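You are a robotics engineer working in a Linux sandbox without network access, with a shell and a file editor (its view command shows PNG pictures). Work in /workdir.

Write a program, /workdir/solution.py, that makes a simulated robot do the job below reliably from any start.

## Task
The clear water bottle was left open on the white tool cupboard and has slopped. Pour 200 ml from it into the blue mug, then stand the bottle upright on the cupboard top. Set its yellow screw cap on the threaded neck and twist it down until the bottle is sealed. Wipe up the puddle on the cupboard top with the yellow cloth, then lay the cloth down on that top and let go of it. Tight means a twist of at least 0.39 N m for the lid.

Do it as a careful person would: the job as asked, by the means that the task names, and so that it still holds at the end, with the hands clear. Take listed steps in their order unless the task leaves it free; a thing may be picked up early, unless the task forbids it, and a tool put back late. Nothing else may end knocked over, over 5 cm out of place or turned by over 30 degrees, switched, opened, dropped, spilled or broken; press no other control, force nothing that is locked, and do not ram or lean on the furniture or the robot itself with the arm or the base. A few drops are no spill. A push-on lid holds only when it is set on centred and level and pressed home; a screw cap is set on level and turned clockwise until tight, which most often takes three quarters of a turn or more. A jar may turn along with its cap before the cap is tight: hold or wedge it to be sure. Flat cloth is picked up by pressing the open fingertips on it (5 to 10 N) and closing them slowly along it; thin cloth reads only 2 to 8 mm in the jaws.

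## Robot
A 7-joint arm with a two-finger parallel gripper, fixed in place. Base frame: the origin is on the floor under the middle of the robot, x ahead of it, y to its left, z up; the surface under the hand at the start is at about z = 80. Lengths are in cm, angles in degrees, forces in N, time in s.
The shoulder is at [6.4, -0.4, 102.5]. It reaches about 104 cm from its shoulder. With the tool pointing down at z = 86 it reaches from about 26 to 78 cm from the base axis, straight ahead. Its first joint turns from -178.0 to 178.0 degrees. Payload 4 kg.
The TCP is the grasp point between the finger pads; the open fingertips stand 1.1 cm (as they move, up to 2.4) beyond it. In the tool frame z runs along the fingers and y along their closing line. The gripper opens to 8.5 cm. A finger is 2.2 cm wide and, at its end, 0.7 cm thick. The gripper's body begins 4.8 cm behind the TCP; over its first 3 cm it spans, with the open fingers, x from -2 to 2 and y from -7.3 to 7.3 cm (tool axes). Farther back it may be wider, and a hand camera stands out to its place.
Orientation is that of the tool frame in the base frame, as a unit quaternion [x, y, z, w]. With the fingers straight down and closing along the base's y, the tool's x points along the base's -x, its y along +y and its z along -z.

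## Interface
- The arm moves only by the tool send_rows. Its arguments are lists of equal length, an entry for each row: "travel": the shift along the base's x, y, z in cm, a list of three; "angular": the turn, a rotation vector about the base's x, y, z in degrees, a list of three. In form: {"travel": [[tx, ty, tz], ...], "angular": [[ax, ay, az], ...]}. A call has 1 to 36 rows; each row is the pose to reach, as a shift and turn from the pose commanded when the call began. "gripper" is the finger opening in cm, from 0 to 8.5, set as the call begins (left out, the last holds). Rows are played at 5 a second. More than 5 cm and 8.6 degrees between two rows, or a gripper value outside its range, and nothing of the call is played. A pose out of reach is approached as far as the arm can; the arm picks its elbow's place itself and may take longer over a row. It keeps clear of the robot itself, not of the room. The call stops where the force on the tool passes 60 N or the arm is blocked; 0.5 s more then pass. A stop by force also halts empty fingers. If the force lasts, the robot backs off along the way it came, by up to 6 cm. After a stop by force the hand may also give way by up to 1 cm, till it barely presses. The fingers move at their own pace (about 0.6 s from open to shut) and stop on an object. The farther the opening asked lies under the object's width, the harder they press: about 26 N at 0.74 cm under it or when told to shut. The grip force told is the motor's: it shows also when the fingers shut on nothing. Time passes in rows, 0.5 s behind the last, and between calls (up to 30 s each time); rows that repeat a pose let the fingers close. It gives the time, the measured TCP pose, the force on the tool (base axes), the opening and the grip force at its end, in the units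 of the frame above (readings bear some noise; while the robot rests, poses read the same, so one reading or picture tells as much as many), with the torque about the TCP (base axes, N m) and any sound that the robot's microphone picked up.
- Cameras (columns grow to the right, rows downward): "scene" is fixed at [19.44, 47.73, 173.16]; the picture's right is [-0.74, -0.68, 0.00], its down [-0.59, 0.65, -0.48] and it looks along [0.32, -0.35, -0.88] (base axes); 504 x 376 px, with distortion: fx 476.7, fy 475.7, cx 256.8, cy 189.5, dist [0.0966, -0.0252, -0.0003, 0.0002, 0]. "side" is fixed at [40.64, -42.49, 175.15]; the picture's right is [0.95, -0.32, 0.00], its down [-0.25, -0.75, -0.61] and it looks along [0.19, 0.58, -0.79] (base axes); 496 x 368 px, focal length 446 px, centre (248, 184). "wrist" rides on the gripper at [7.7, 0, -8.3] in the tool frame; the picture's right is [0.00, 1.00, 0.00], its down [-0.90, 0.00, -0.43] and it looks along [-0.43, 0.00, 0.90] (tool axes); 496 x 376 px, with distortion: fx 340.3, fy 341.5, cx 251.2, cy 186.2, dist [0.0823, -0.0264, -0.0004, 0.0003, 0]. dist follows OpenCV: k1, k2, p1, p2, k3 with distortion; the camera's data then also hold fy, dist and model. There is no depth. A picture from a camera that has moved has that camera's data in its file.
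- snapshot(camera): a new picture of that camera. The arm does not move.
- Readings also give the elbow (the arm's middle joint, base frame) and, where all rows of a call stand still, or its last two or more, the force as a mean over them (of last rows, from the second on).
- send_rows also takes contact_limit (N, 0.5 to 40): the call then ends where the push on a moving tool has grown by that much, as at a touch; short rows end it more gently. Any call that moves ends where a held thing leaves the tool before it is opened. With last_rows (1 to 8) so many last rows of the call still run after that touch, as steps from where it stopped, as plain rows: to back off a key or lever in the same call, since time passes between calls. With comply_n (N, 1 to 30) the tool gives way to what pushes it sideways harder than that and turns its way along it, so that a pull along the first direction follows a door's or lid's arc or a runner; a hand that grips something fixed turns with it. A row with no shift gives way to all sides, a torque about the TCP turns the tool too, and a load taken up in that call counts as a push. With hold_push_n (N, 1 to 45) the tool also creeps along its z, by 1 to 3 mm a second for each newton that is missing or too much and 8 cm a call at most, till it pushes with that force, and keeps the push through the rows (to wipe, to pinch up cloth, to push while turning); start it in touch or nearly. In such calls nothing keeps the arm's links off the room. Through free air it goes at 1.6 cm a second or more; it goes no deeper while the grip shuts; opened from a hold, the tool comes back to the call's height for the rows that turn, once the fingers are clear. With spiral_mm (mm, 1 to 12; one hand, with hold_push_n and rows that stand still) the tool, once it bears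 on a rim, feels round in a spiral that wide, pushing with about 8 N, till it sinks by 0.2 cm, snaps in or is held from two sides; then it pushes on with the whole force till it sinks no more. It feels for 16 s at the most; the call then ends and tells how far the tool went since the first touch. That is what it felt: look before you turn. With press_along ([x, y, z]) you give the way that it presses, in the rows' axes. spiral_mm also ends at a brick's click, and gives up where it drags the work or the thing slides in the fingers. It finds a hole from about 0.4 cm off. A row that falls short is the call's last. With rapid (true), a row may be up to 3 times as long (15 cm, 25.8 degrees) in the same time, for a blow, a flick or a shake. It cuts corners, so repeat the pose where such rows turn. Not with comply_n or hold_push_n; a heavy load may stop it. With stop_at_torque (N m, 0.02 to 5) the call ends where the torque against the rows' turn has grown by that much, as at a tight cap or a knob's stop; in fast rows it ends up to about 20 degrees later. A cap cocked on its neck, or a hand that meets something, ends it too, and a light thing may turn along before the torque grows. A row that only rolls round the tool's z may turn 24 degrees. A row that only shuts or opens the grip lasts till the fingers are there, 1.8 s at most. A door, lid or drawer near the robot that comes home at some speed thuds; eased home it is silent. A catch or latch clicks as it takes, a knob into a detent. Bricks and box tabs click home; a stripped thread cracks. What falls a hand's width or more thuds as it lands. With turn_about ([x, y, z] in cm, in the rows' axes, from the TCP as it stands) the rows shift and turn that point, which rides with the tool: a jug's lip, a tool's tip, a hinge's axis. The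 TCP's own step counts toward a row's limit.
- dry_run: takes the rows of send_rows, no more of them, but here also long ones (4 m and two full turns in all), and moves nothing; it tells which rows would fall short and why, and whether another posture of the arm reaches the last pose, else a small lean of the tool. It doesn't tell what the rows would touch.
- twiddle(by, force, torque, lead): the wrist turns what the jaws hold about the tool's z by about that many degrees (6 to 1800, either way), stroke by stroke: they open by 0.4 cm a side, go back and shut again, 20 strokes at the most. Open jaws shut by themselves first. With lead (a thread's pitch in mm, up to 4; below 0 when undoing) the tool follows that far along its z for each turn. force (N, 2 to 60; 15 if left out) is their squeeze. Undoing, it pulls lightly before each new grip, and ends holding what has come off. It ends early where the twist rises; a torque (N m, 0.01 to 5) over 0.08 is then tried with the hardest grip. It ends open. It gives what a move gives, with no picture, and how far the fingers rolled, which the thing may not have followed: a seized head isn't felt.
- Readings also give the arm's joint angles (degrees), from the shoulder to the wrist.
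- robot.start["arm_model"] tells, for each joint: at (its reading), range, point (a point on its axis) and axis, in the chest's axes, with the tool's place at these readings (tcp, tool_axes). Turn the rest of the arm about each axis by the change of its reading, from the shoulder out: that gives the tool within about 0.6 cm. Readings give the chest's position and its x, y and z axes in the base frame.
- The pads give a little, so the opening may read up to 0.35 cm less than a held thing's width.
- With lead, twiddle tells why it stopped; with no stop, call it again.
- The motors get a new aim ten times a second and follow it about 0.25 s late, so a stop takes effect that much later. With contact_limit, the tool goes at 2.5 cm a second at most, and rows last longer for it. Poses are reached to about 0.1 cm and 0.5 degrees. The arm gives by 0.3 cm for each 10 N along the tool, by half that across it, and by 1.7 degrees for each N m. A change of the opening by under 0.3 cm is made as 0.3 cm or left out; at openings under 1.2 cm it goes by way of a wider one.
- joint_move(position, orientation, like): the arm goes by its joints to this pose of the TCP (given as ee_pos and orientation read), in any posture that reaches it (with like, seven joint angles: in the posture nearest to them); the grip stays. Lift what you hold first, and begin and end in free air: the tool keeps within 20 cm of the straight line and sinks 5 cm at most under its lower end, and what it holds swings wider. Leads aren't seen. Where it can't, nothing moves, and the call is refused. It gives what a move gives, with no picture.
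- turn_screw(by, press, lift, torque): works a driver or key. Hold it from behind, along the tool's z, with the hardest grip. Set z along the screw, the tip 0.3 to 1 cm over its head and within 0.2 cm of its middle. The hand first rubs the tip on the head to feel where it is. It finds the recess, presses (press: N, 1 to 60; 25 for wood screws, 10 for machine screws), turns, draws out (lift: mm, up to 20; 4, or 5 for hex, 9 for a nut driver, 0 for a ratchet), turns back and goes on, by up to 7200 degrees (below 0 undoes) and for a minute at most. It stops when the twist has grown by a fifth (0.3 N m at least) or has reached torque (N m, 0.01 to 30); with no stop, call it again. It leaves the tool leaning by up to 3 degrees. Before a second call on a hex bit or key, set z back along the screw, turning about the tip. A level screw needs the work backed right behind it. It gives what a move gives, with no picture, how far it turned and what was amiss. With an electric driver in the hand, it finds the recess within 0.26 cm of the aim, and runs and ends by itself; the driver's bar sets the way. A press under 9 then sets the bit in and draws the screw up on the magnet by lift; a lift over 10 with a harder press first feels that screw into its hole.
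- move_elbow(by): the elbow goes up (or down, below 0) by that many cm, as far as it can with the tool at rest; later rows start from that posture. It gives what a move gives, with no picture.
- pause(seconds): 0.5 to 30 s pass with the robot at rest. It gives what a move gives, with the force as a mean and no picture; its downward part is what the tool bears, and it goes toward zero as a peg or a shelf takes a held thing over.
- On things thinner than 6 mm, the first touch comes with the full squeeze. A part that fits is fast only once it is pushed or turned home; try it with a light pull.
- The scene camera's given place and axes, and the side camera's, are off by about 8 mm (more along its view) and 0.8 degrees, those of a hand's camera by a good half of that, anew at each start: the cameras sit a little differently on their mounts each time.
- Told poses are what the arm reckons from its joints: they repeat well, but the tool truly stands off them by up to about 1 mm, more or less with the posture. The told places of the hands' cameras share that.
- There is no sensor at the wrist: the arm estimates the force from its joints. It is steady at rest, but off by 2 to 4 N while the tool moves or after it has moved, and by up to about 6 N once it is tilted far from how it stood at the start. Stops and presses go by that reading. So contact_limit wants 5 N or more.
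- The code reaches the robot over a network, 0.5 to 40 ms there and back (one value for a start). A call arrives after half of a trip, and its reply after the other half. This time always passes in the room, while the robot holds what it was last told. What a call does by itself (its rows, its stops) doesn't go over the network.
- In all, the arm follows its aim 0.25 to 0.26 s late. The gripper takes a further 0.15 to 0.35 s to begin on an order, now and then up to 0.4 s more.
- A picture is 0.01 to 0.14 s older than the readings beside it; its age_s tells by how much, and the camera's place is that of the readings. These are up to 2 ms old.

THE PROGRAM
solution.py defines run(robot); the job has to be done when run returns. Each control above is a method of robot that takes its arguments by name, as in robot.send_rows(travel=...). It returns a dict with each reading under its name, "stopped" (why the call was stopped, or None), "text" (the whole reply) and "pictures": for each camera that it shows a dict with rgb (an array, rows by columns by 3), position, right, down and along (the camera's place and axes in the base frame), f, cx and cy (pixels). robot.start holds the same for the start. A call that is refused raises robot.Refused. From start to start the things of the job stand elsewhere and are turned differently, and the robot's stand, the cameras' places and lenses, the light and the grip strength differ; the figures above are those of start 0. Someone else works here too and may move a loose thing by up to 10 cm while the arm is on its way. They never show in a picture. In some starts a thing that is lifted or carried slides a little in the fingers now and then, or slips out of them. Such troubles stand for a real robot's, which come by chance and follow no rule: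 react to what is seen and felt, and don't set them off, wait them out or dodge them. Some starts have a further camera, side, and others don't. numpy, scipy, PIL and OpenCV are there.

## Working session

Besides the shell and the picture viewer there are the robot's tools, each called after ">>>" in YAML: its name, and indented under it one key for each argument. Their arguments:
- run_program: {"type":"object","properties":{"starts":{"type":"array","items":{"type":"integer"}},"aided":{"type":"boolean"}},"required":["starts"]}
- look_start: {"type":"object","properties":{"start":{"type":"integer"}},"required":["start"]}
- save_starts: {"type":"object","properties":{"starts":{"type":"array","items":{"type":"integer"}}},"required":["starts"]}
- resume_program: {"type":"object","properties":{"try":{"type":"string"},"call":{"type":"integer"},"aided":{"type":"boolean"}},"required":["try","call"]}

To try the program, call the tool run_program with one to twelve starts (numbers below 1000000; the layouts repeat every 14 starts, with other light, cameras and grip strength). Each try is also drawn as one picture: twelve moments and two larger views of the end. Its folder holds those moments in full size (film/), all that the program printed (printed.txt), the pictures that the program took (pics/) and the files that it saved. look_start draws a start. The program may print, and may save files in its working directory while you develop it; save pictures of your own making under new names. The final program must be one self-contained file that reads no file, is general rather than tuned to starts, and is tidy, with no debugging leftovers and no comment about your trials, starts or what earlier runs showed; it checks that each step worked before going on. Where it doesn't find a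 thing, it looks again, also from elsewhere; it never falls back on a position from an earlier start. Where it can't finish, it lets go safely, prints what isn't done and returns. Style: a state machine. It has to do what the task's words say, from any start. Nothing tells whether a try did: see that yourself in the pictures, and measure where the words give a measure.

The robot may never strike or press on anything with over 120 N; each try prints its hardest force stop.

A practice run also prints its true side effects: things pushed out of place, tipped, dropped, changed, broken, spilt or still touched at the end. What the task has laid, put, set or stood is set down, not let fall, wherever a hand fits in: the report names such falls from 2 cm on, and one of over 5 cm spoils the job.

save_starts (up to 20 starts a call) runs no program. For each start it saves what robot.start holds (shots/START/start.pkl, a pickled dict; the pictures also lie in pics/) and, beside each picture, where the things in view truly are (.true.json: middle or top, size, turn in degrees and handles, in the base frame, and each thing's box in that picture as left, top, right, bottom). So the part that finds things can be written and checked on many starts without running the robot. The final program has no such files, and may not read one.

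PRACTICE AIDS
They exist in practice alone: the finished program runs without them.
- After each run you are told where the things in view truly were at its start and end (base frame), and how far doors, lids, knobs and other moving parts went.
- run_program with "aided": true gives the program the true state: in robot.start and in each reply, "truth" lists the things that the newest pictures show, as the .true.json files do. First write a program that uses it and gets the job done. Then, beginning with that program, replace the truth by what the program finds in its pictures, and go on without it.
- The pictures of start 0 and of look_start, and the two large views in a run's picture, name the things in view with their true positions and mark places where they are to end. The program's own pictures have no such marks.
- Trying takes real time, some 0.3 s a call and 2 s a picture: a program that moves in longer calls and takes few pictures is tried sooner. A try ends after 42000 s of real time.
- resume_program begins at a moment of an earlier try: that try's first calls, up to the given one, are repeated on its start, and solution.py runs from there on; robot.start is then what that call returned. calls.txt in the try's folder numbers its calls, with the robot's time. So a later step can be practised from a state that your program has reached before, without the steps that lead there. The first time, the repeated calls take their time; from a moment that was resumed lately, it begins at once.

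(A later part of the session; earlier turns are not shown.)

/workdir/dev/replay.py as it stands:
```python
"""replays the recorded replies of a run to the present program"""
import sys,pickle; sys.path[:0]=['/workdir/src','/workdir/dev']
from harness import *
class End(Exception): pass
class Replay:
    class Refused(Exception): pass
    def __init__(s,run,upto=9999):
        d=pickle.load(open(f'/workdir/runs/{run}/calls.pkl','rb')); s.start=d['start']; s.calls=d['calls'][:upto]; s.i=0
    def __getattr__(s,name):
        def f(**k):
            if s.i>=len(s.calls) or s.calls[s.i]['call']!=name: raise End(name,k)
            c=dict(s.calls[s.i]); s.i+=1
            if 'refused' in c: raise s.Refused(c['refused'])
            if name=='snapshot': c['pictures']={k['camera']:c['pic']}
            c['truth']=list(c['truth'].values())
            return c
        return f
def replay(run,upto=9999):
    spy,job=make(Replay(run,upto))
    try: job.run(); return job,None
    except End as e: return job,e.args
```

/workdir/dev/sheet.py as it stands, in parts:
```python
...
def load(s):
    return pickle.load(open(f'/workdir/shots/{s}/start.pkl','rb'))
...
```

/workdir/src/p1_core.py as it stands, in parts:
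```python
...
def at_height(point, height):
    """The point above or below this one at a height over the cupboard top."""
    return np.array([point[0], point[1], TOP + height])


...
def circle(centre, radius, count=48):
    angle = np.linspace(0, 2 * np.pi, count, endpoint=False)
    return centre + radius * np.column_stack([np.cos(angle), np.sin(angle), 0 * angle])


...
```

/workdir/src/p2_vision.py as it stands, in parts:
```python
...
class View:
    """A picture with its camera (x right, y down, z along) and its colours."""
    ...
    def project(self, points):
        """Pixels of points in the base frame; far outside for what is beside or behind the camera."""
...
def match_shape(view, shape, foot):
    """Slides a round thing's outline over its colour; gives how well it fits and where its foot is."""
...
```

>>> run_program:
  starts: [0,1,2,4,5,6,7,8]
  aided: true

```text
start 0: the program ran to its end; ended at 47 s after 19 calls; force stops 0; side effects: none; picture: runs/028_start0/film.png
truly, at the start (base frame, cm): water bottle middle [65.1, 31.9, 90.6], turned 70.0 degrees; mug middle [52.3, 46.0, 84.7], turned -53.0 degrees; tool cupboard top top [64.8, 11.0, 80.0], turned -45.0 degrees; microfibre cloth middle [42.5, 23.0, 80.3], its own corners [[58.9, 22.7, 80.5], [43.4, 38.9, 80.3], [27.0, 23.4, 80.4], [42.4, 7.2, 80.3]], 100% lying open
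truly, at the end (base frame, cm): water bottle middle [65.1, 31.9, 90.6], turned 70.0 degrees; mug middle [52.3, 46.0, 84.7], turned -53.0 degrees; tool cupboard top top [64.8, 11.0, 80.0], turned -45.0 degrees; microfibre cloth middle [42.5, 23.0, 80.3], its own corners [[58.9, 22.7, 80.5], [43.4, 38.9, 80.3], [27.0, 23.4, 80.4], [42.4, 7.2, 80.3]], 100% lying open; top second parts cabinet drawer middle [79.4, 11.3, 103.4], slid to 0.0 (shut 0.0, open 12.5); top left parts cabinet drawer middle [72.5, 18.2, 103.4], slid to 0.0 (shut 0.0, open 12.5)
truly, parts that move: top left parts cabinet drawer slides from 0 (shut) to 125 (open) mm: 0 at the start, 0 to 0 on the way, 0 at the end; top second parts cabinet drawer slides from 0 (shut) to 125 (open) mm: 0 at the start, 0 to 0 on the way, 0 at the end; middle left parts cabinet drawer slides from 0 (shut) to 125 (open) mm: 0 at the start, 0 to 0 on the way, 0 at the end; middle second parts cabinet drawer slides from 0 (shut) to 125 (open) mm: 0 at the start, 0 to 0 on the way, 0 at the end; top third parts cabinet drawer slides from 0 (shut) to 125 (open) mm: 0 at the start, 0 to 0 on the way, 0 at the end; bottom left parts cabinet drawer slides from 0 (shut) to 125 (open) mm: 0 at the start, 0 to 0 on the way, 0 at the end; middle third parts cabinet drawer slides from 0 (shut) to 125 (open) mm: 0 at the start, 0 to 0 on the way, 0 at the end; bottom second parts cabinet drawer slides from 0 (shut) to 125 (open) mm: 0 at the start, 0 to 0 on the way, 0 at the end
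Stopped: the bottle is nowhere to be seen. Not done: pour the water, stand the bottle up, seal the bottle, wipe up the puddle, lay the cloth down.
survey #1-19 t=47 cpu=4 | cap 0.12 mug 0.24 tape 0.19

start 1: the program ran to its end; ended at 38 s after 16 calls; force stops 0; side effects: none; picture: runs/028_start1/film.png
truly, at the start (base frame, cm): water bottle middle [65.7, 32.0, 90.6], turned -65.0 degrees; mug middle [52.6, 42.4, 84.7], turned 0.0 degrees; tool cupboard top top [64.8, 11.0, 80.0], turned -45.0 degrees; microfibre cloth middle [42.5, 23.0, 80.3], its own corners [[58.9, 22.7, 80.5], [43.4, 38.9, 80.3], [27.0, 23.4, 80.4], [42.4, 7.2, 80.3]], 100% lying open; top left parts cabinet drawer middle [72.5, 18.2, 103.4], slid to 0.0 (shut 0.0, open 12.5); middle left parts cabinet drawer middle [72.5, 18.2, 93.7], slid to 0.0 (shut 0.0, open 12.5); lid middle [58.7, 10.6, 80.6], turned 135.0 degrees; top second parts cabinet drawer middle [79.4, 11.3, 103.4], slid to 0.0 (shut 0.0, open 12.5); bottom left parts cabinet drawer middle [72.5, 18.2, 84.0], slid to 0.0 (shut 0.0, open 12.5)
truly, at the end (base frame, cm): water bottle middle [65.7, 32.0, 90.6], turned -65.0 degrees; mug middle [52.6, 42.4, 84.7], turned 0.0 degrees; tool cupboard top top [64.8, 11.0, 80.0], turned -45.0 degrees; microfibre cloth middle [42.5, 23.0, 80.3], its own corners [[58.9, 22.7, 80.5], [43.4, 38.9, 80.3], [27.0, 23.4, 80.4], [42.4, 7.2, 80.3]], 100% lying open; lid middle [58.7, 10.6, 80.6], turned 135.0 degrees
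truly, parts that move: top left parts cabinet drawer slides from 0 (shut) to 125 (open) mm: 0 at the start, 0 to 0 on the way, 0 at the end; middle left parts cabinet drawer slides from 0 (shut) to 125 (open) mm: 0 at the start, 0 to 0 on the way, 0 at the end; top second parts cabinet drawer slides from 0 (shut) to 125 (open) mm: 0 at the start, 0 to 0 on the way, 0 at the end; bottom left parts cabinet drawer slides from 0 (shut) to 125 (open) mm: 0 at the start, 0 to 0 on the way, 0 at the end; middle second parts cabinet drawer slides from 0 (shut) to 125 (open) mm: 0 at the start, 0 to 0 on the way, 0 at the end; top third parts cabinet drawer slides from 0 (shut) to 125 (open) mm: 0 at the start, 0 to 0 on the way, 0 at the end; middle third parts cabinet drawer slides from 0 (shut) to 125 (open) mm: 0 at the start, 0 to 0 on the way, 0 at the end
Stopped: it found no way there; nothing moved. Not done: pour the water, stand the bottle up, seal the bottle, wipe up the puddle, lay the cloth down.
   ! 16 joint_move refused: it found no way there; nothing moved [-49.  -9.  -0. 115. -44.  97. 118.]
survey #1-16 t=38 cpu=4 | cap 0.18 mug 0.17 tape 0.17

start 2: the program ran to its end; ended at 38 s after 19 calls; force stops 0; side effects: none; picture: runs/028_start2/film.png
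truly, at the start (base frame, cm): water bottle middle [88.0, 18.0, 90.6], turned 70.0 degrees; mug middle [73.5, 34.3, 84.7], turned -71.0 degrees; tool cupboard top top [86.0, 4.0, 80.0], turned -45.0 degrees; microfibre cloth middle [63.7, 15.9, 80.3], its own corners [[80.1, 15.7, 80.5], [64.6, 31.9, 80.3], [48.2, 16.3, 80.4], [63.6, 0.1, 80.3]], 100% lying open
truly, at the end (base frame, cm): water bottle middle [88.1, 17.8, 90.6], turned 70.0 degrees; mug middle [73.5, 34.3, 84.7], turned -71.0 degrees; tool cupboard top top [86.0, 4.0, 80.0], turned -45.0 degrees; microfibre cloth middle [63.7, 15.9, 80.3], its own corners [[80.1, 15.7, 80.5], [64.6, 31.9, 80.3], [48.2, 16.3, 80.4], [63.6, 0.1, 80.3]], 100% lying open; middle left parts cabinet drawer middle [93.7, 11.1, 93.7], slid to 0.0 (shut 0.0, open 12.5); bottom left parts cabinet drawer middle [93.7, 11.1, 84.0], slid to 0.0 (shut 0.0, open 12.5); top left parts cabinet drawer middle [93.7, 11.1, 103.4], slid to 0.0 (shut 0.0, open 12.5); lid middle [79.9, 3.5, 80.6], turned 135.0 degrees; middle second parts cabinet drawer middle [100.6, 4.2, 93.7], slid to 0.0 (shut 0.0, open 12.5); bottom second parts cabinet drawer middle [100.6, 4.2, 84.0], slid to 0.0 (shut 0.0, open 12.5); washer middle [99.8, 1.7, 91.0], turned -110.0 degrees; top second parts cabinet drawer middle [100.6, 4.2, 103.4], slid to 0.0 (shut 0.0, open 12.5); wing nut middle [108.8, 0.4, 82.1], turned -135.0 degrees; angle bracket middle [107.6, -2.5, 93.9], turned -135.0 degrees; middle third parts cabinet drawer middle [107.5, -2.6, 93.7], slid to 0.0 (shut 0.0, open 12.5); bottom third parts cabinet drawer middle [107.5, -2.6, 84.0], slid to 0.0 (shut 0.0, open 12.5)
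truly, parts that move: top left parts cabinet drawer slides from 0 (shut) to 125 (open) mm: 0 at the start, 0 to 0 on the way, 0 at the end; middle left parts cabinet drawer slides from 0 (shut) to 125 (open) mm: 0 at the start, 0 to 0 on the way, 0 at the end; top second parts cabinet drawer slides from 0 (shut) to 125 (open) mm: 0 at the start, 0 to 0 on the way, 0 at the end; middle second parts cabinet drawer slides from 0 (shut) to 125 (open) mm: 0 at the start, 0 to 0 on the way, 0 at the end; bottom left parts cabinet drawer slides from 0 (shut) to 125 (open) mm: 0 at the start, 0 to 0 on the way, 0 at the end; top third parts cabinet drawer slides from 0 (shut) to 125 (open) mm: 0 at the start, 0 to 0 on the way, 0 at the end; bottom second parts cabinet drawer slides from 0 (shut) to 125 (open) mm: 0 at the start, 0 to 0 on the way, 0 at the end; middle third parts cabinet drawer slides from 0 (shut) to 125 (open) mm: 0 at the start, 0 to 0 on the way, 0 at the end
survey #1-8 t=18 cpu=3 | cap 0.04 mug 0.44 tape 0.27 bottle 0.46
take_bottle #9-16 t=33 cpu=0 | cap 0.05 mug 0.34 tape 0.06

start 4: the program ran to its end; ended at 21 s after 10 calls; force stops 0; side effects: none; picture: runs/028_start4/film.png
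truly, at the start (base frame, cm): water bottle middle [57.6, 32.0, 90.6], turned 70.0 degrees; mug middle [44.0, 38.8, 84.7], turned 140.0 degrees; tool cupboard top top [61.2, 7.5, 80.0], turned -45.0 degrees; microfibre cloth middle [39.0, 19.4, 80.3], its own corners [[55.3, 19.2, 80.5], [39.9, 35.4, 80.3], [23.4, 19.9, 80.4], [38.9, 3.7, 80.3]], 100% lying open; top left parts cabinet drawer middle [69.0, 14.6, 103.4], slid to 0.0 (shut 0.0, open 12.5); middle left parts cabinet drawer middle [69.0, 14.6, 93.7], slid to 0.0 (shut 0.0, open 12.5); nut middle [68.2, 12.1, 91.3], turned -110.0 degrees; lid middle [55.2, 7.1, 80.6], turned 135.0 degrees; top second parts cabinet drawer middle [75.9, 7.8, 103.4], slid to 0.0 (shut 0.0, open 12.5); bottom left parts cabinet drawer middle [69.0, 14.6, 84.0], slid to 0.0 (shut 0.0, open 12.5)
truly, at the end (base frame, cm): water bottle middle [57.6, 32.0, 90.6], turned 70.0 degrees; mug middle [44.0, 38.8, 84.7], turned 140.0 degrees; tool cupboard top top [61.2, 7.5, 80.0], turned -45.0 degrees; microfibre cloth middle [39.0, 19.4, 80.3], its own corners [[55.3, 19.2, 80.5], [39.9, 35.4, 80.3], [23.4, 19.9, 80.4], [38.9, 3.7, 80.3]], 100% lying open; top left parts cabinet drawer middle [69.0, 14.6, 103.4], slid to 0.0 (shut 0.0, open 12.5); lid middle [55.2, 7.1, 80.6], turned 135.0 degrees; nut middle [68.2, 12.1, 91.3], turned -110.0 degrees; middle left parts cabinet drawer middle [69.0, 14.6, 93.7], slid to 0.0 (shut 0.0, open 12.5); top second parts cabinet drawer middle [75.9, 7.8, 103.4], slid to 0.0 (shut 0.0, open 12.5)
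truly, parts that move: top left parts cabinet drawer slides from 0 (shut) to 125 (open) mm: 0 at the start, 0 to 0 on the way, 0 at the end; middle left parts cabinet drawer slides from 0 (shut) to 125 (open) mm: 0 at the start, 0 to 0 on the way, 0 at the end; top second parts cabinet drawer slides from 0 (shut) to 125 (open) mm: 0 at the start, 0 to 0 on the way, 0 at the end; bottom left parts cabinet drawer slides from 0 (shut) to 125 (open) mm: 0 at the start, 0 to 0 on the way, 0 at the end; middle second parts cabinet drawer slides from 0 (shut) to 125 (open) mm: 0 at the start, 0 to 0 on the way, 0 at the end; top third parts cabinet drawer slides from 0 (shut) to 125 (open) mm: 0 at the start, 0 to 0 on the way, 0 at the end; middle third parts cabinet drawer slides from 0 (shut) to 125 (open) mm: 0 at the start, 0 to 0 on the way, 0 at the end
Stopped: it found no way there; nothing moved. Not done: pour the water, stand the bottle up, seal the bottle, wipe up the puddle, lay the cloth down.
   ! 10 joint_move refused: it found no way there; nothing moved [-74. -10.  -0. 119. -48.  88. 113.]
survey #1-10 t=20 cpu=3 | cap 0.23 mug 0.14 tape 0.22 bottle 0.09

start 5: the program ran to its end; ended at 46 s after 24 calls; force stops 0; side effects: none; picture: runs/028_start5/film.png
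truly, at the start (base frame, cm): water bottle middle [59.0, 33.6, 90.6], turned 63.0 degrees; mug middle [51.3, 46.3, 84.7], turned -18.0 degrees; tool cupboard top top [64.8, 11.0, 80.0], turned -45.0 degrees; microfibre cloth middle [42.5, 23.0, 80.3], its own corners [[58.9, 22.7, 80.5], [43.4, 38.9, 80.3], [27.0, 23.4, 80.4], [42.4, 7.2, 80.3]], 100% lying open
truly, at the end (base frame, cm): water bottle middle [59.0, 33.7, 90.6], turned 63.0 degrees; mug middle [51.3, 46.3, 84.7], turned -18.0 degrees; tool cupboard top top [64.8, 11.0, 80.0], turned -45.0 degrees; microfibre cloth middle [42.5, 23.0, 80.3], its own corners [[58.9, 22.7, 80.5], [43.4, 38.9, 80.3], [27.0, 23.4, 80.4], [42.4, 7.2, 80.3]], 100% lying open; middle left parts cabinet drawer middle [72.5, 18.2, 93.7], slid to 0.0 (shut 0.0, open 12.5); bottom left parts cabinet drawer middle [72.5, 18.2, 84.0], slid to 0.0 (shut 0.0, open 12.5); nut middle [71.7, 15.6, 91.3], turned -110.0 degrees; nut middle [71.7, 15.6, 81.6], turned -110.0 degrees; lid middle [58.7, 10.6, 80.6], turned 135.0 degrees; top left parts cabinet drawer middle [72.5, 18.2, 103.4], slid to 0.0 (shut 0.0, open 12.5); middle second parts cabinet drawer middle [79.4, 11.3, 93.7], slid to 0.0 (shut 0.0, open 12.5); bottom second parts cabinet drawer middle [79.4, 11.3, 84.0], slid to 0.0 (shut 0.0, open 12.5); washer middle [78.6, 8.8, 91.0], turned -110.0 degrees; washer middle [78.6, 8.8, 81.3], turned -110.0 degrees; top second parts cabinet drawer middle [79.4, 11.3, 103.4], slid to 0.0 (shut 0.0, open 12.5); angle bracket middle [86.3, 4.5, 93.9], turned -135.0 degrees
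truly, parts that move: top left parts cabinet drawer slides from 0 (shut) to 125 (open) mm: 0 at the start, 0 to 0 on the way, 0 at the end; middle left parts cabinet drawer slides from 0 (shut) to 125 (open) mm: 0 at the start, 0 to 0 on the way, 0 at the end; top second parts cabinet drawer slides from 0 (shut) to 125 (open) mm: 0 at the start, 0 to 0 on the way, 0 at the end; middle second parts cabinet drawer slides from 0 (shut) to 125 (open) mm: 0 at the start, 0 to 0 on the way, 0 at the end; top third parts cabinet drawer slides from 0 (shut) to 125 (open) mm: 0 at the start, 0 to 0 on the way, 0 at the end; bottom left parts cabinet drawer slides from 0 (shut) to 125 (open) mm: 0 at the start, 0 to 0 on the way, 0 at the end; middle third parts cabinet drawer slides from 0 (shut) to 125 (open) mm: 0 at the start, 0 to 0 on the way, 0 at the end; top right parts cabinet drawer slides from 0 (shut) to 125 (open) mm: 0 at the start, 0 to 0 on the way, 0 at the end
survey #1-9 t=18 cpu=3 | cap 0.08 mug 0.14 tape 0.14 bottle 0.09
take_bottle #10-21 t=41 cpu=0 | cap 0.07 mug 0.16 tape 0.13

start 6: the program ran to its end; ended at 83 s after 32 calls; force stops 0; side effects: none; picture: runs/028_start6/film.png
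truly, at the start (base frame, cm): water bottle middle [61.9, 21.5, 90.6], turned 62.0 degrees; mug middle [53.3, 30.9, 84.7], turned -69.0 degrees; tool cupboard top top [64.8, 4.0, 80.0], turned -45.0 degrees; microfibre cloth middle [42.5, 15.9, 80.3], its own corners [[58.9, 15.7, 80.5], [43.4, 31.9, 80.3], [27.0, 16.3, 80.4], [42.4, 0.1, 80.3]], 100% lying open; top left parts cabinet drawer middle [72.5, 11.1, 103.4], slid to 0.0 (shut 0.0, open 12.5); top second parts cabinet drawer middle [79.4, 4.2, 103.4], slid to 0.0 (shut 0.0, open 12.5); lid middle [58.7, 3.5, 80.6], turned 135.0 degrees; nut middle [71.7, 8.6, 91.3], turned -110.0 degrees; middle left parts cabinet drawer middle [72.5, 11.1, 93.7], slid to 0.0 (shut 0.0, open 12.5); middle second parts cabinet drawer middle [79.4, 4.2, 93.7], slid to 0.0 (shut 0.0, open 12.5)
truly, at the end (base frame, cm): water bottle middle [62.0, 21.6, 90.6], turned 62.0 degrees; mug middle [53.3, 30.9, 84.7], turned -69.0 degrees; tool cupboard top top [64.8, 4.0, 80.0], turned -45.0 degrees; microfibre cloth middle [42.5, 15.9, 80.3], its own corners [[58.9, 15.7, 80.5], [43.4, 31.9, 80.3], [27.0, 16.3, 80.4], [42.4, 0.1, 80.3]], 100% lying open; middle left parts cabinet drawer middle [72.5, 11.1, 93.7], slid to 0.0 (shut 0.0, open 12.5); bottom left parts cabinet drawer middle [72.5, 11.1, 84.0], slid to 0.0 (shut 0.0, open 12.5); lid middle [58.7, 3.5, 80.6], turned 135.0 degrees; top left parts cabinet drawer middle [72.5, 11.1, 103.4], slid to 0.0 (shut 0.0, open 12.5); middle second parts cabinet drawer middle [79.4, 4.2, 93.7], slid to 0.0 (shut 0.0, open 12.5); bottom second parts cabinet drawer middle [79.4, 4.2, 84.0], slid to 0.0 (shut 0.0, open 12.5); washer middle [78.6, 1.7, 91.0], turned -110.0 degrees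; washer middle [78.6, 1.7, 81.3], turned -110.0 degrees; top second parts cabinet drawer middle [79.4, 4.2, 103.4], slid to 0.0 (shut 0.0, open 12.5); angle bracket middle [86.3, -2.5, 93.9], turned -135.0 degrees; middle third parts cabinet drawer middle [86.2, -2.6, 93.7], slid to 0.0 (shut 0.0, open 12.5); bottom third parts cabinet drawer middle [86.2, -2.6, 84.0], slid to 0.0 (shut 0.0, open 12.5)
truly, parts that move: top left parts cabinet drawer slides from 0 (shut) to 125 (open) mm: 0 at the start, 0 to 0 on the way, 0 at the end; top second parts cabinet drawer slides from 0 (shut) to 125 (open) mm: 0 at the start, 0 to 0 on the way, 0 at the end; middle left parts cabinet drawer slides from 0 (shut) to 125 (open) mm: 0 at the start, 0 to 0 on the way, 0 at the end; middle second parts cabinet drawer slides from 0 (shut) to 125 (open) mm: 0 at the start, 0 to 0 on the way, 0 at the end; top third parts cabinet drawer slides from 0 (shut) to 125 (open) mm: 0 at the start, 0 to 0 on the way, 0 at the end; bottom left parts cabinet drawer slides from 0 (shut) to 125 (open) mm: 0 at the start, 0 to 0 on the way, 0 at the end; middle third parts cabinet drawer slides from 0 (shut) to 125 (open) mm: 0 at the start, 0 to 0 on the way, 0 at the end; bottom second parts cabinet drawer slides from 0 (shut) to 125 (open) mm: 0 at the start, 0 to 0 on the way, 0 at the end
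survey #1-17 t=55 cpu=4 | cap 0.05 mug 0.35 tape 0.11 bottle 0.15
take_bottle #18-29 t=78 cpu=0 | cap 0.06 mug 0.34 tape 0.09

start 7: the program ran to its end; ended at 63 s after 26 calls; force stops 0; side effects: none; picture: runs/028_start7/film.png
truly, at the start (base frame, cm): water bottle middle [63.5, 32.7, 90.6], turned -74.0 degrees; mug middle [47.7, 44.2, 84.7], turned 158.0 degrees; tool cupboard top top [61.2, 14.6, 80.0], turned -45.0 degrees; microfibre cloth middle [39.0, 26.5, 80.3], its own corners [[55.3, 26.3, 80.5], [39.9, 42.5, 80.3], [23.4, 26.9, 80.4], [38.9, 10.7, 80.3]], 100% lying open
truly, at the end (base frame, cm): water bottle middle [63.8, 32.6, 90.6], turned -75.0 degrees; mug middle [47.7, 44.2, 84.7], turned 158.0 degrees; tool cupboard top top [61.2, 14.6, 80.0], turned -45.0 degrees; microfibre cloth middle [39.0, 26.5, 80.3], its own corners [[55.3, 26.3, 80.5], [39.9, 42.5, 80.3], [23.4, 26.9, 80.4], [38.9, 10.7, 80.3]], 100% lying open; middle left parts cabinet drawer middle [69.0, 21.7, 93.7], slid to 0.0 (shut 0.0, open 12.5); bottom left parts cabinet drawer middle [69.0, 21.7, 84.0], slid to 0.0 (shut 0.0, open 12.5); nut middle [68.2, 19.2, 91.3], turned -110.0 degrees; nut middle [68.2, 19.2, 81.6], turned -110.0 degrees; top left parts cabinet drawer middle [69.0, 21.7, 103.4], slid to 0.0 (shut 0.0, open 12.5); middle second parts cabinet drawer middle [75.9, 14.8, 93.7], slid to 0.0 (shut 0.0, open 12.5); bottom second parts cabinet drawer middle [75.9, 14.8, 84.0], slid to 0.0 (shut 0.0, open 12.5); lid middle [55.2, 14.1, 80.6], turned 135.0 degrees; washer middle [75.0, 12.3, 91.0], turned -110.0 degrees; washer middle [75.0, 12.3, 81.3], turned -110.0 degrees; top second parts cabinet drawer middle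 [75.9, 14.8, 103.4], slid to 0.0 (shut 0.0, open 12.5); angle bracket middle [82.8, 8.1, 93.9], turned -135.0 degrees
truly, parts that move: top left parts cabinet drawer slides from 0 (shut) to 125 (open) mm: 0 at the start, 0 to 0 on the way, 0 at the end; middle left parts cabinet drawer slides from 0 (shut) to 125 (open) mm: 0 at the start, 0 to 0 on the way, 0 at the end; bottom left parts cabinet drawer slides from 0 (shut) to 125 (open) mm: 0 at the start, 0 to 0 on the way, 0 at the end; top second parts cabinet drawer slides from 0 (shut) to 125 (open) mm: 0 at the start, 0 to 0 on the way, 0 at the end; middle second parts cabinet drawer slides from 0 (shut) to 125 (open) mm: 0 at the start, 0 to 0 on the way, 0 at the end; top third parts cabinet drawer slides from 0 (shut) to 125 (open) mm: 0 at the start, 0 to 0 on the way, 0 at the end; middle third parts cabinet drawer slides from 0 (shut) to 125 (open) mm: 0 at the start, 0 to 0 on the way, 0 at the end; bottom second parts cabinet drawer slides from 0 (shut) to 125 (open) mm: 0 at the start, 0 to 0 on the way, 0 at the end
survey #1-12 t=36 cpu=3 | cap 0.17 mug 0.30 tape 0.38 bottle 0.28
take_bottle #13-23 t=58 cpu=0 | cap 0.19 mug 0.28 tape 0.40

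start 8: the program ran to its end; ended at 40 s after 19 calls; force stops 0; side effects: none; picture: runs/028_start8/film.png
truly, at the start (base frame, cm): water bottle middle [53.9, 62.9, 90.6], turned 49.0 degrees; mug middle [29.5, 62.6, 84.7], turned 140.0 degrees; tool cupboard top top [63.0, 48.6, 80.0], turned 0.0 degrees; microfibre cloth middle [38.8, 41.3, 80.3], its own corners [[50.6, 52.7, 80.5], [28.2, 53.2, 80.3], [27.5, 30.6, 80.4], [49.9, 30.1, 80.3]], 100% lying open
truly, at the end (base frame, cm): water bottle middle [53.9, 62.9, 90.6], turned 49.0 degrees; mug middle [29.5, 62.6, 84.7], turned 140.0 degrees; tool cupboard top top [63.0, 48.6, 80.0], turned 0.0 degrees; microfibre cloth middle [38.8, 41.3, 80.3], its own corners [[50.6, 52.7, 80.5], [28.2, 53.2, 80.3], [27.5, 30.6, 80.4], [49.9, 30.1, 80.3]], 100% lying open; top left parts cabinet drawer middle [63.5, 59.1, 103.4], slid to 0.0 (shut 0.0, open 12.5); top second parts cabinet drawer middle [73.2, 59.1, 103.4], slid to 0.0 (shut 0.0, open 12.5); top third parts cabinet drawer middle [82.9, 59.1, 103.4], slid to 0.0 (shut 0.0, open 12.5); nut middle [64.7, 56.7, 91.3], turned -65.0 degrees
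truly, parts that move: top left parts cabinet drawer slides from 0 (shut) to 125 (open) mm: 0 at the start, 0 to 0 on the way, 0 at the end; middle left parts cabinet drawer slides from 0 (shut) to 125 (open) mm: 0 at the start, 0 to 0 on the way, 0 at the end; top second parts cabinet drawer slides from 0 (shut) to 125 (open) mm: 0 at the start, 0 to 0 on the way, 0 at the end; middle second parts cabinet drawer slides from 0 (shut) to 125 (open) mm: 0 at the start, 0 to 0 on the way, 0 at the end; bottom left parts cabinet drawer slides from 0 (shut) to 125 (open) mm: 0 at the start, 0 to 0 on the way, 0 at the end; top third parts cabinet drawer slides from 0 (shut) to 125 (open) mm: 0 at the start, 0 to 0 on the way, 0 at the end; bottom second parts cabinet drawer slides from 0 (shut) to 125 (open) mm: 0 at the start, 0 to 0 on the way, 0 at the end
Stopped: the bottle is nowhere to be seen. Not done: pour the water, stand the bottle up, seal the bottle, wipe up the puddle, lay the cloth down.
survey #1-19 t=40 cpu=4 | cap 0.08 mug 0.23 tape 0.11
```

```bash
cd /workdir; python3 - <<'E'
import sys,glob; sys.path[:0]=['/workdir/dev']
from replay import *
for s in (0,1,4,6,7):
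    d=pickle.load(open(f'/workdir/runs/028_start{s}/calls.pkl','rb'))
    print(s,d['start']['joint angles'],d['start']['ee_pos'])
    for c in d['calls']:
        if c['call']=='joint_move': print('  ',c['n'],np.round(c['args']['like']),np.round(c['joint angles']) if 'time' in c else 'REFUSED',np.round(c['args']['position']),c.get('time'))
ims=[]
for s in (0,1,8,6):
    d=pickle.load(open(f'runs/028_start{s}/calls.pkl','rb'))
    p=[cv2.resize(c['pic']['rgb'],(496,376)) for c in d['calls'] if 'pic' in c]
    ims.append(np.hstack([p[0],p[2],p[3]]))
cv2.imwrite('view/a.png',np.vstack(ims)[...,::-1])
E
```

```text
0 [47.4, 2.6, -0.2, 85.0, 0.0, 92.4, 132.4] [28.34, 24.71, 114.87]
   1 [-20. -10.  -0. 104. -47.  77.  84.] [-19. -10.   2. 104. -47.  77.  83.] [ 41.  11. 121.] 5.0
   3 [-33.  -6.  -0. 123. -53.  50.  90.] [-30.  -6.   3. 123. -53.  50.  90.] [ 46.  -3. 108.] 7.5
   5 [ 41.  -8.   0. 103.   1.  48.  60.] [ 38.  -8.  -2. 103.   0.  48.  61.] [ 40.  28. 117.] 11.9
   7 [  2.  -8.  -1. 104. -24.  69.  79.] [  4.  -8.   1. 104. -24.  69.  79.] [ 39.  14. 114.] 15.0
   8 [-35.  -9.  -0. 105. -49.  90.  98.] [-32.  -9.   3. 105. -49.  90.  98.] [ 38.   6. 121.] 17.3
   10 [-58.   2.  -0.  95. -48.  95. 103.] [-51.   2.   7.  95. -48.  96. 104.] [ 40. -11. 121.] 19.6
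   12 [17.  2.  3. 94.  1. 90.  5.] [14.  2.  1. 94.  1. 90.  5.] [ 35.   6. 110.] 25.6
   13 [ 84.   3.   0.  94.  50.  85. -94.] [ 76.   3.  -8.  93.  50.  86. -94.] [ 33.  31. 121.] 31.3
   15 [ 14.  -3.  -4. 104.   3.  91.  11.] [ 22.  -3.   3. 104.   3.  92.  11.] [ 27.   6. 108.] 37.6
   16 [-49.  -9.  -0. 115. -44.  97. 117.] [-46. -10.   2. 115. -44.  97. 117.] [ 31.   4. 116.] 43.7
   18 [-46.  -5.  -0. 101. -48.  65.  76.] [-48.  -5.  -1. 101. -48.  65.  76.] [ 48. -14. 121.] 46.8
1 [17.7, 11.4, -19.3, 80.1, 3.7, 89.2, 143.3] [38.7, 21.24, 112.4]
   1 [-22.   4.  -0.  91. -48.  86.  94.] [-16.   4.   7.  92. -48.  87.  94.] [ 46.   9. 121.] 4.8
   3 [-35.  -8.  -0. 124. -53.  49.  90.] [-33.  -8.   2. 125. -53.  49.  90.] [ 45.  -4. 108.] 7.8
   5 [ 40.  -7.   0. 102.   1.  48.  60.] [ 38.  -8.  -1. 102.   1.  48.  60.] [ 41.  28. 117.] 12.2
   7 [  1.  -8.  -0. 103. -24.  69.  79.] [  2.  -8.  -0. 104. -24.  69.  79.] [ 39.  13. 114.] 15.2
   8 [-35.  -9.  -0. 105. -49.  90.  98.] [-33.  -9.   2. 105. -49.  90.  98.] [ 38.   6. 121.] 17.5
   10 [-58.   2.  -0.  94. -48.  96. 104.] [-50.   2.   9.  94. -48.  96. 104.] [ 40. -11. 121.] 19.6
   12 [17.  2.  5. 94.  1. 91.  5.] [ 6.  3. -7. 94.  1. 91.  4.] [ 35.   6. 110.] 25.6
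   13 [ 84.   3.   0.  94.  50.  85. -94.] [ 78.   3.  -6.  94.  50.  85. -95.] [ 33.  31. 121.] 31.3
   15 [ 14.  -3.  -3. 104.   3.  91.  11.] [ 24.  -3.   5. 104.   3.  91.  11.] [ 27.   5. 108.] 37.6
   16 [-49.  -9.  -0. 115. -44.  97. 118.] REFUSED [ 31.   3. 116.] None
4 [31.3, 13.6, -6.6, 72.5, 1.7, 94.1, 142.2] [39.08, 24.23, 114.7]
   1 [-30.   3.  -0.  92. -47.  93. 100.] [-28.   3.   3.  93. -47.  94. 101.] [ 43.   4. 121.] 4.7
   3 [-47.  -8.  -0. 125. -52.  59.  98.] [-44.  -8.   2. 125. -52.  59.  98.] [ 41.  -7. 108.] 7.6
   5 [ 59.  -9.   0. 103.  25.  57.  18.] [ 56.  -9.  -3. 103.  24.  56.  18.] [ 36.  29. 117.] 13.3
   7 [  4.  -8.  -1. 110. -11.  73.  67.] [  6.  -8.   0. 110. -11.  73.  66.] [ 33.   9. 107.] 17.4
   8 [-47.  -7.  -0. 116. -47.  90. 115.] [-46.  -7.   1. 116. -46.  90. 116.] [ 34.   2. 114.] 20.5
   10 [-74. -10.  -0. 119. -48.  88. 113.] REFUSED [ 32. -10. 114.] None
6 [11.9, 10.1, 33.4, 74.5, -5.6, 97.0, -159.6] [43.2, -9.25, 116.66]
   1 [-29.  -6.  -0. 101. -48.  81.  89.] [-23.  -6.   5. 101. -47.  81.  89.] [ 43.   5. 121.] 14.6
   3 [-46.  -1.  -0. 119. -53.  57.  98.] [-37.  -1.   8. 119. -53.  57.  99.] [ 45. -10. 108.] 17.1
   5 [ 25.  -9.   0. 103.  -9.  50.  78.] [ 24.  -9.  -1. 103. -10.  50.  79.] [ 43.  22. 117.] 21.0
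   7 [-11.  -4.  -0. 107. -28.  69.  97.] [ -8.  -4.   2. 106. -28.  69.  97.] [ 41.   7. 111.] 24.1
   8 [-47.   0.  -0. 110. -47.  89. 116.] [-24.  -0.  22. 110. -46.  89. 116.] [ 38.  -1. 114.] 26.3
   10 [-69.  -4.  -0. 113. -49.  84. 111.] [-65.  -4.   4. 113. -49.  84. 111.] [ 36. -13. 114.] 29.2
   12 [  9.  -4.   2. 114.   1.  80.   4.] [  3.  -4.  -3. 114.   1.  80.   4.] [ 27.   2. 103.] 35.6
   13 [  83.   -5.    0.  114.   52.   75. -103.] [  81.   -5.   -1.  114.   52.   75. -103.] [ 33.  24. 114.] 41.6
   15 [  9.  -1.  -1. 111.   7.  89.  14.] [ 26.  -2.  16. 111.   7.  89.  13.] [ 25.  -0. 105.] 48.5
   16 [-63.   2.  -0. 108. -38. 103. 131.] [-49.   2.  14. 108. -38. 103. 131.] [ 30.  -6. 114.] 55.1
   18 [-49.  10.   0. 130. -38. 103. 131.] [-48.  10.   1. 130. -38. 103. 131.] [ 23.   8. 110.] 57.0
   19 [-41.  10.   0. 130. -13.  58.  98.] [-38.  10.   4. 130. -14.  58.  99.] [24. -8. 91.] 60.0
   20 [-32.  10.   0. 130.  11.  12.  65.] [-32.  10.   0. 130.   9.  12.  67.] [ 41. -23.  93.] 63.0
   21 [-24.  10.   0. 130.  36. -34.  32.] [-25.  10.  -2. 130.  35. -33.  33.] [ 60. -13. 109.] 66.0
   22 [-15.  10.   0. 130.  60. -79.  -1.] [-18.  10.  -3. 130.  60. -79.  -1.] [ 54.  15. 125.] 69.0
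   23 [-15.  41.  -0. 138.  60. -79.  -1.] [-16.  41.  -2. 138.  60. -78.  -1.] [55. 14. 98.] 71.2
7 [59.9, 4.1, -1.4, 87.8, 0.1, 88.0, 118.7] [22.53, 30.25, 112.43]
   1 [ 90.  -5.   0. 100.  48.  80. -87.] [ 90.  -5.   0. 100.  48.  80. -87.] [ 29.  31. 121.] 12.2
   3 [ 25.  -2.   0. 108.  -2.  72.   9.] [ 34.  -2.   9. 109.  -1.  72.   8.] [ 32.  13. 105.] 18.3
   4 [-40.   1.  -0. 117. -51.  65. 105.] [-19.   0.  22. 118. -51.  65. 105.] [ 44.  -4. 108.] 23.8
   6 [ 49.  -8.   0. 102.   8.  49.  50.] [ 45.  -8.  -3. 102.   6.  49.  51.] [ 37.  31. 117.] 28.0
   8 [  8.  -1.  -1. 103. -21.  68.  82.] [ 15.  -2.   5. 103. -20.  68.  82.] [ 39.  16. 109.] 31.3
   9 [-29.   5.  -0. 105. -48.  88. 114.] [-28.   5.   1. 104. -47.  88. 114.] [ 41.   7. 114.] 34.0
   11 [-60.  -1.  -0. 111. -47.  88. 115.] [-44.  -2.  16. 111. -47.  88. 115.] [ 37.  -8. 114.] 36.3
   13 [-44.   0.   0. 130. -47.  88. 115.] [-35.  -0.   8. 130. -47.  88. 115.] [ 30.   9. 107.] 38.3
   14 [-20.   0.   0. 130. -45.  46.  87.] [-23.   0.  -3. 130. -45.  47.  87.] [40.  5. 98.] 41.1
   15 [  4.   0.   0. 130. -43.   5.  59.] [-10.   0. -14. 130. -45.   5.  60.] [ 52.   5. 103.] 43.9
   16 [ 52.   0.   0. 130. -39. -77.   2.] [ 32.   0. -20. 130. -39. -77.   3.] [ 48.  23. 138.] 48.7
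   17 [ 52.  41.   0. 135. -39. -77.   2.] [ 52.  41.   0. 135. -39. -77.   2.] [54. 30. 98.] 51.2
```

View /workdir/view/a.png

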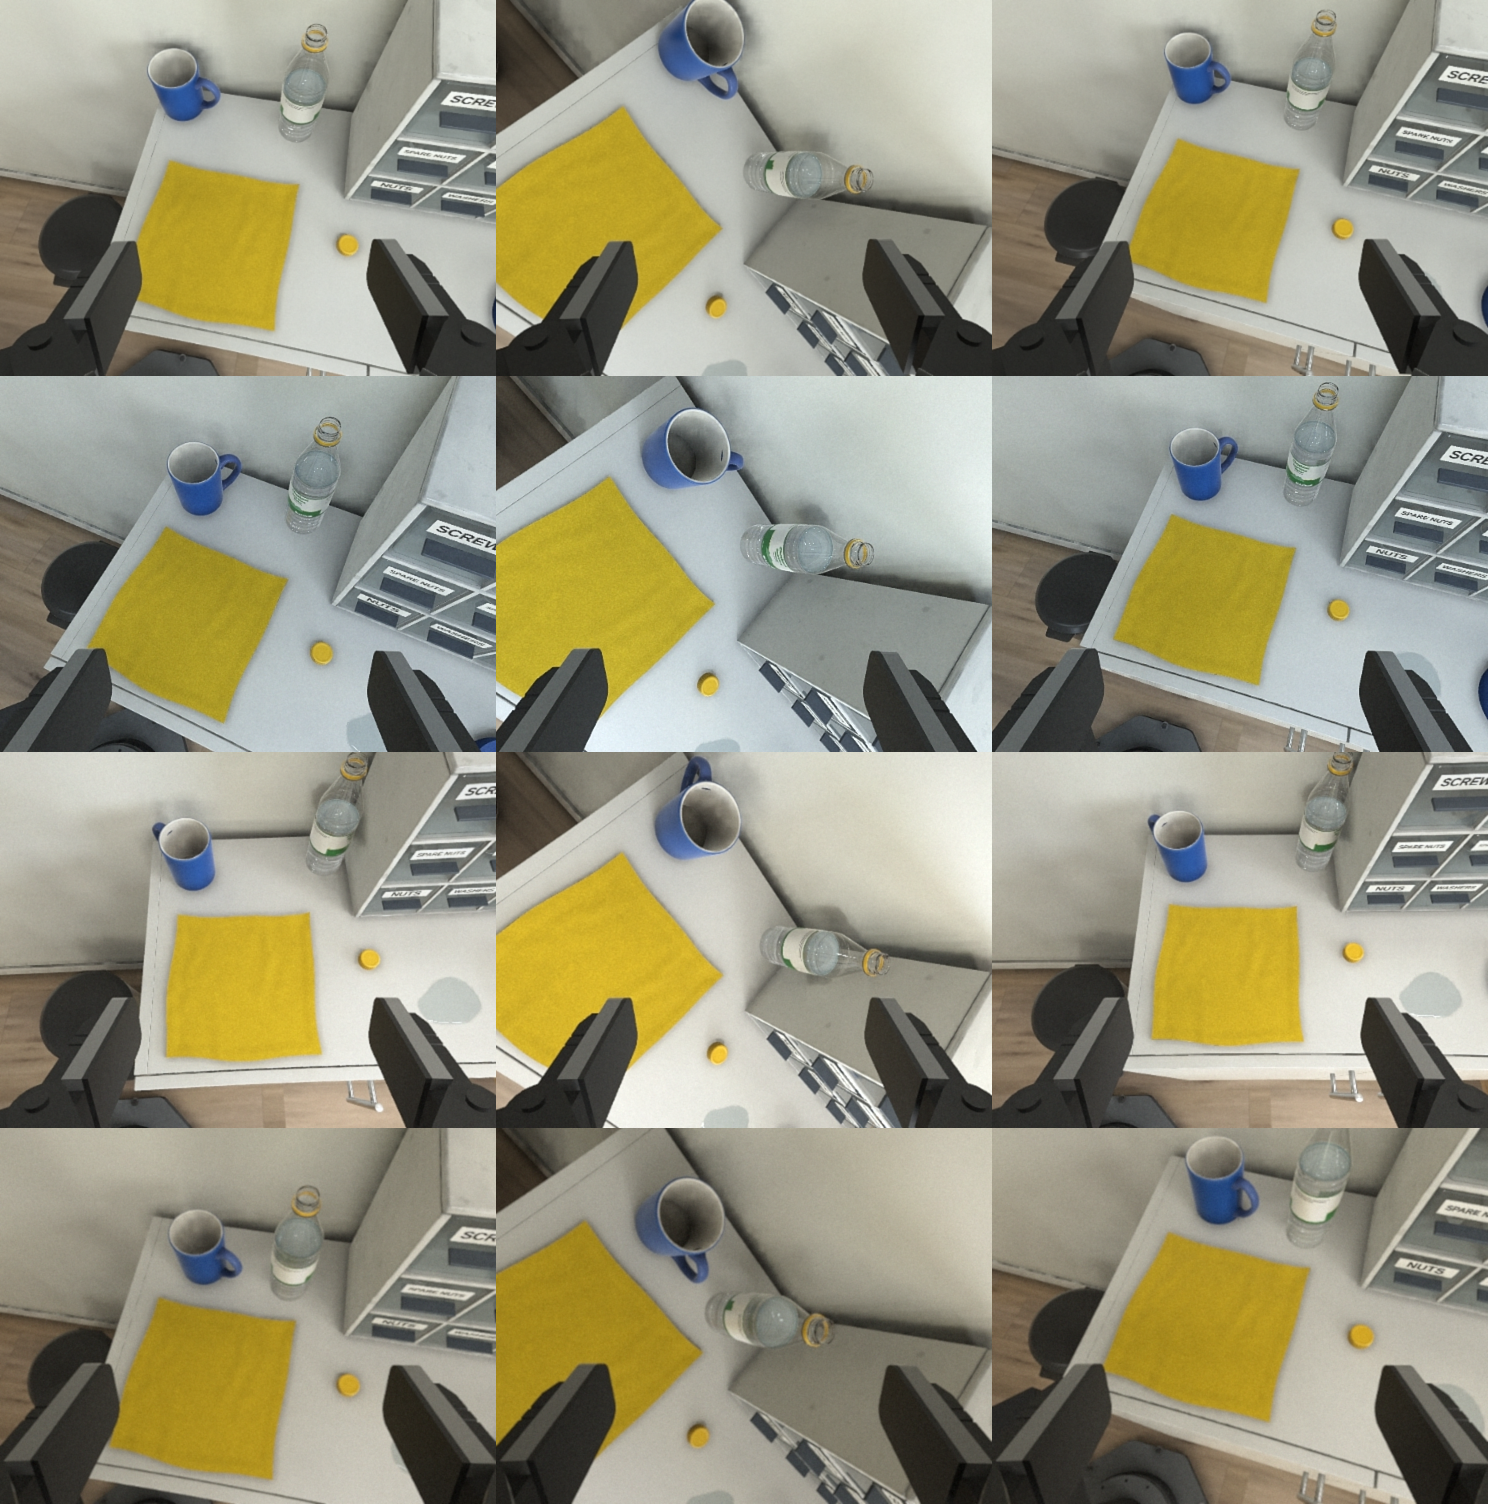

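```bash
cd /workdir; cat > dev/t_ring.py <<'E'
import sys,glob; sys.path[:0]=['/workdir/dev']
from replay import *
tiles=[]
for run,idx in (('028_start0',(0,2)),('028_start1',(0,2)),('028_start8',(0,2)),('028_start6',(0,2,-2)),('028_start2',(2,-2)),('028_start5',(-2,))):
    d=pickle.load(open(f'/workdir/runs/{run}/calls.pkl','rb')); cs=[c for c in d['calls'] if 'pic' in c]
    for i in idx:
        c=cs[i]; v=View(c['pic']); foot=at_height(c['truth']['water bottle']['centre'],0); sh=SHAPES['bottle']
        fit,f=match_shape(v,sh,foot); px=v.project(at_height(f,20)); dist=np.linalg.norm(at_height(f,20)-v.camera.p)
        r=int(340*3/dist); x0,y0=np.clip(np.int32(px)-r,0,None); sc=240/(2*r)
        def crop(im): return cv2.warpAffine(im,np.array([[sc,0,-sc*x0],[0,sc,-sc*y0]]),(240,240),flags=cv2.INTER_CUBIC)
        a=crop(np.ascontiguousarray(c['pic']['rgb'])); b=cv2.cvtColor(crop(np.uint8(v.yellow*255)),cv2.COLOR_GRAY2RGB)
        for P,col in ((circle(at_height(f,sh.low),sh.radius),(255,0,0)),(circle(at_height(f,sh.high),sh.radius),(0,200,0)),(circle(at_height(f,sh.high),sh.mouth),(0,0,255))):
            for u,w in (v.project(P)-[x0,y0])*sc: cv2.circle(b,(int(u),int(w)),1,col,-1)
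        cv2.putText(a,'%s %.2f d%.0f'%(run[4:],fit,dist),(3,14),0,.5,(255,0,0)); tiles.append(np.hstack([a,b]))
cv2.imwrite('/workdir/view/a.png',np.vstack([np.hstack(tiles[i:i+3]) for i in range(0,12,3)])[...,::-1])
E
python3 dev/t_ring.py
```

```text
(no output)
```

View /workdir/view/a.png

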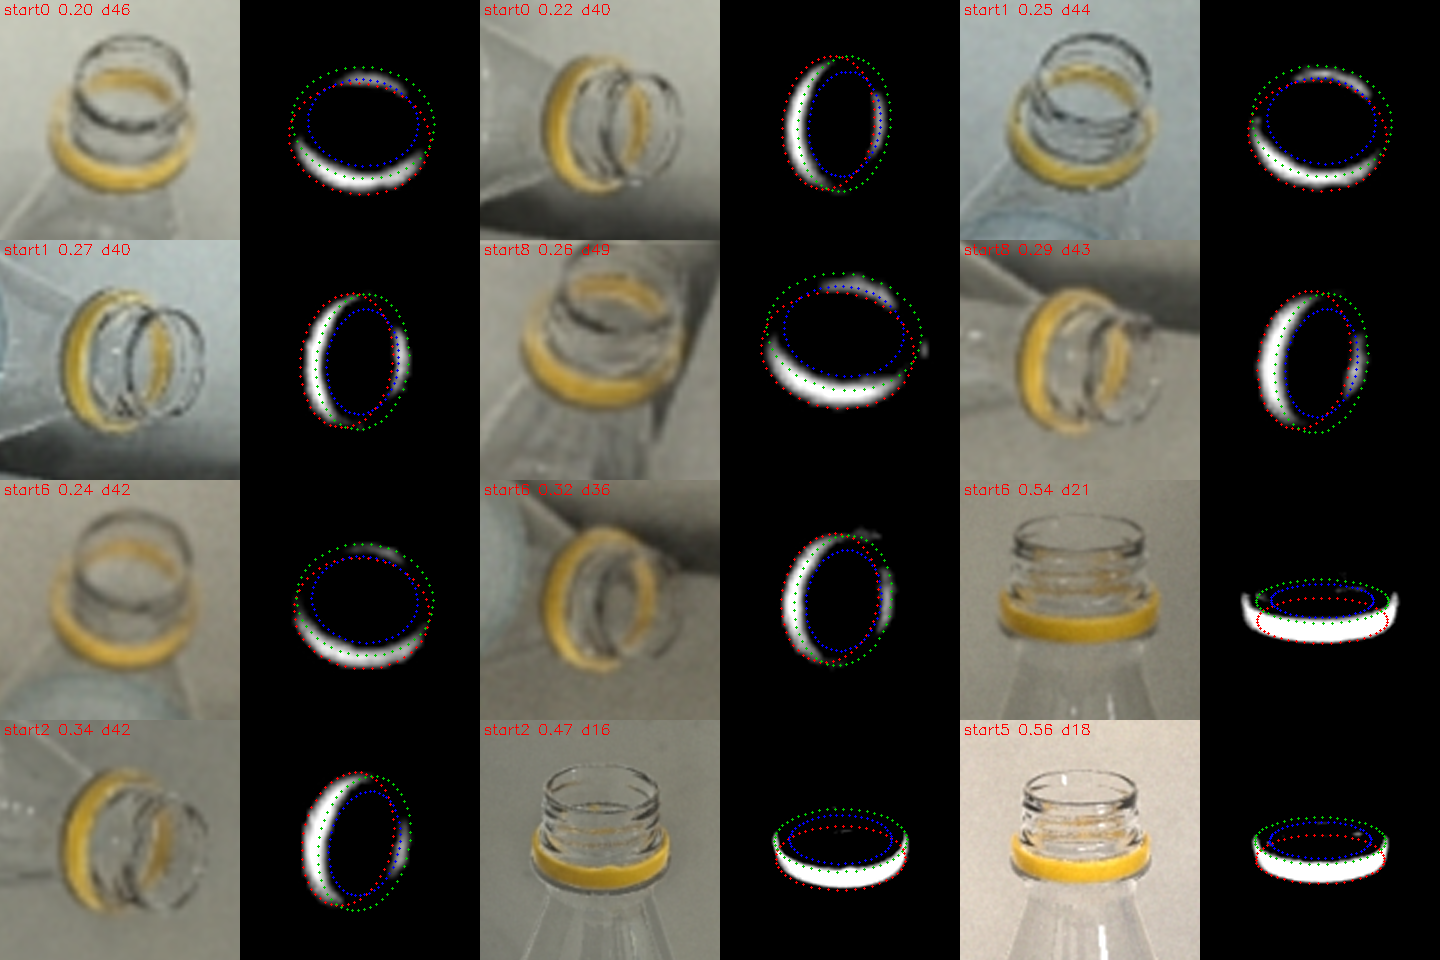

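```bash
cd /workdir; cat > dev/t_fill0.py <<'E'
import sys,glob; sys.path[:0]=['/workdir/dev']
from replay import *
a=[];b=[]
for run in ('028_start2','027_start3','028_start5','028_start6','028_start7'):
    d=pickle.load(open(f'/workdir/runs/{run}/calls.pkl','rb')); c=[c for c in d['calls'] if 'pic' in c][-1]
    v=View(c['pic']); im=np.ascontiguousarray(c['pic']['rgb'][:376,100:400]); t=cv2.GaussianBlur(v.tint,(0,0),1)[:376,100:400]
    a.append(im); b.append(cv2.cvtColor(np.uint8(np.clip(t*700+100,0,255)),cv2.COLOR_GRAY2RGB))
cv2.imwrite('/workdir/view/a.png',np.vstack([np.hstack(a),np.hstack(b)])[...,::-1])
E
python3 dev/t_fill0.py
```

```text
(no output)
```

View /workdir/view/a.png

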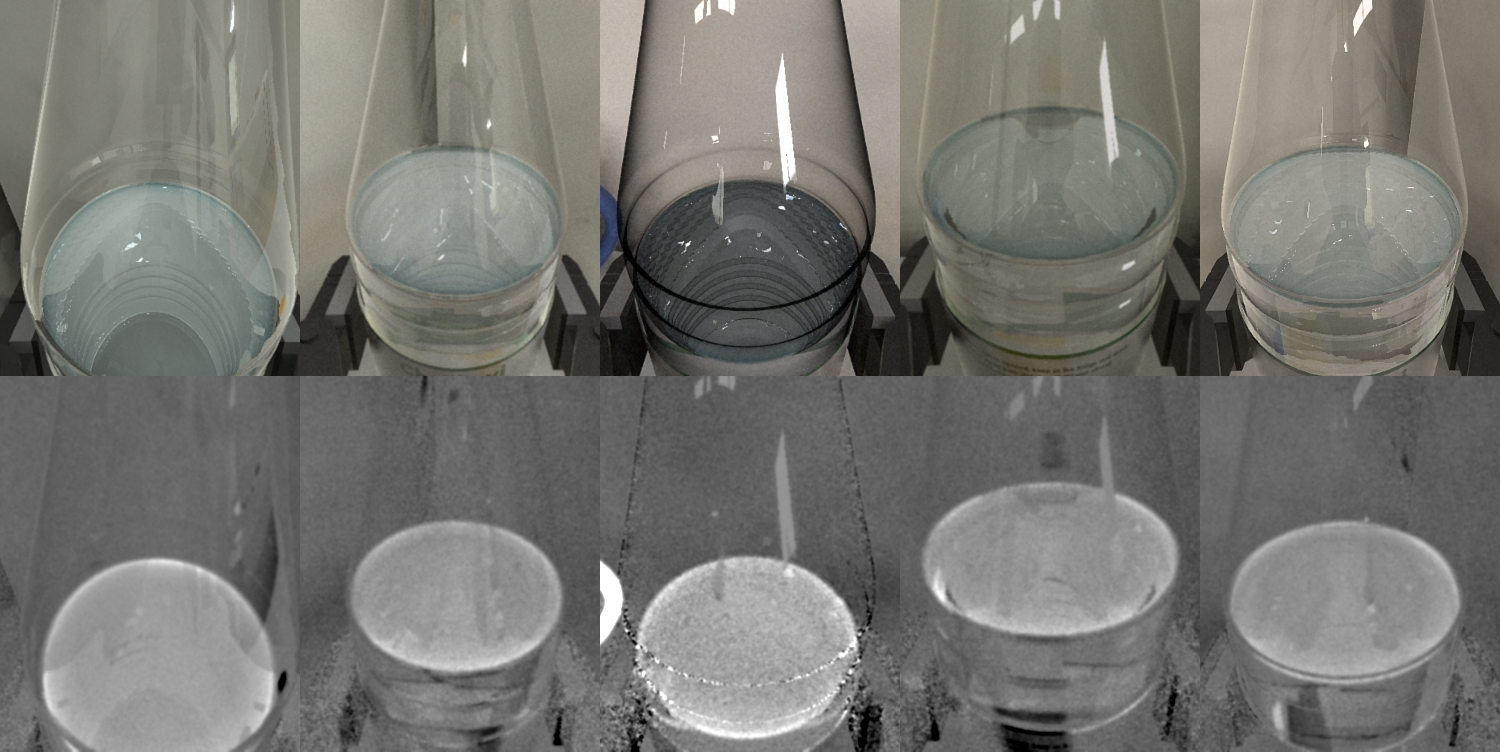

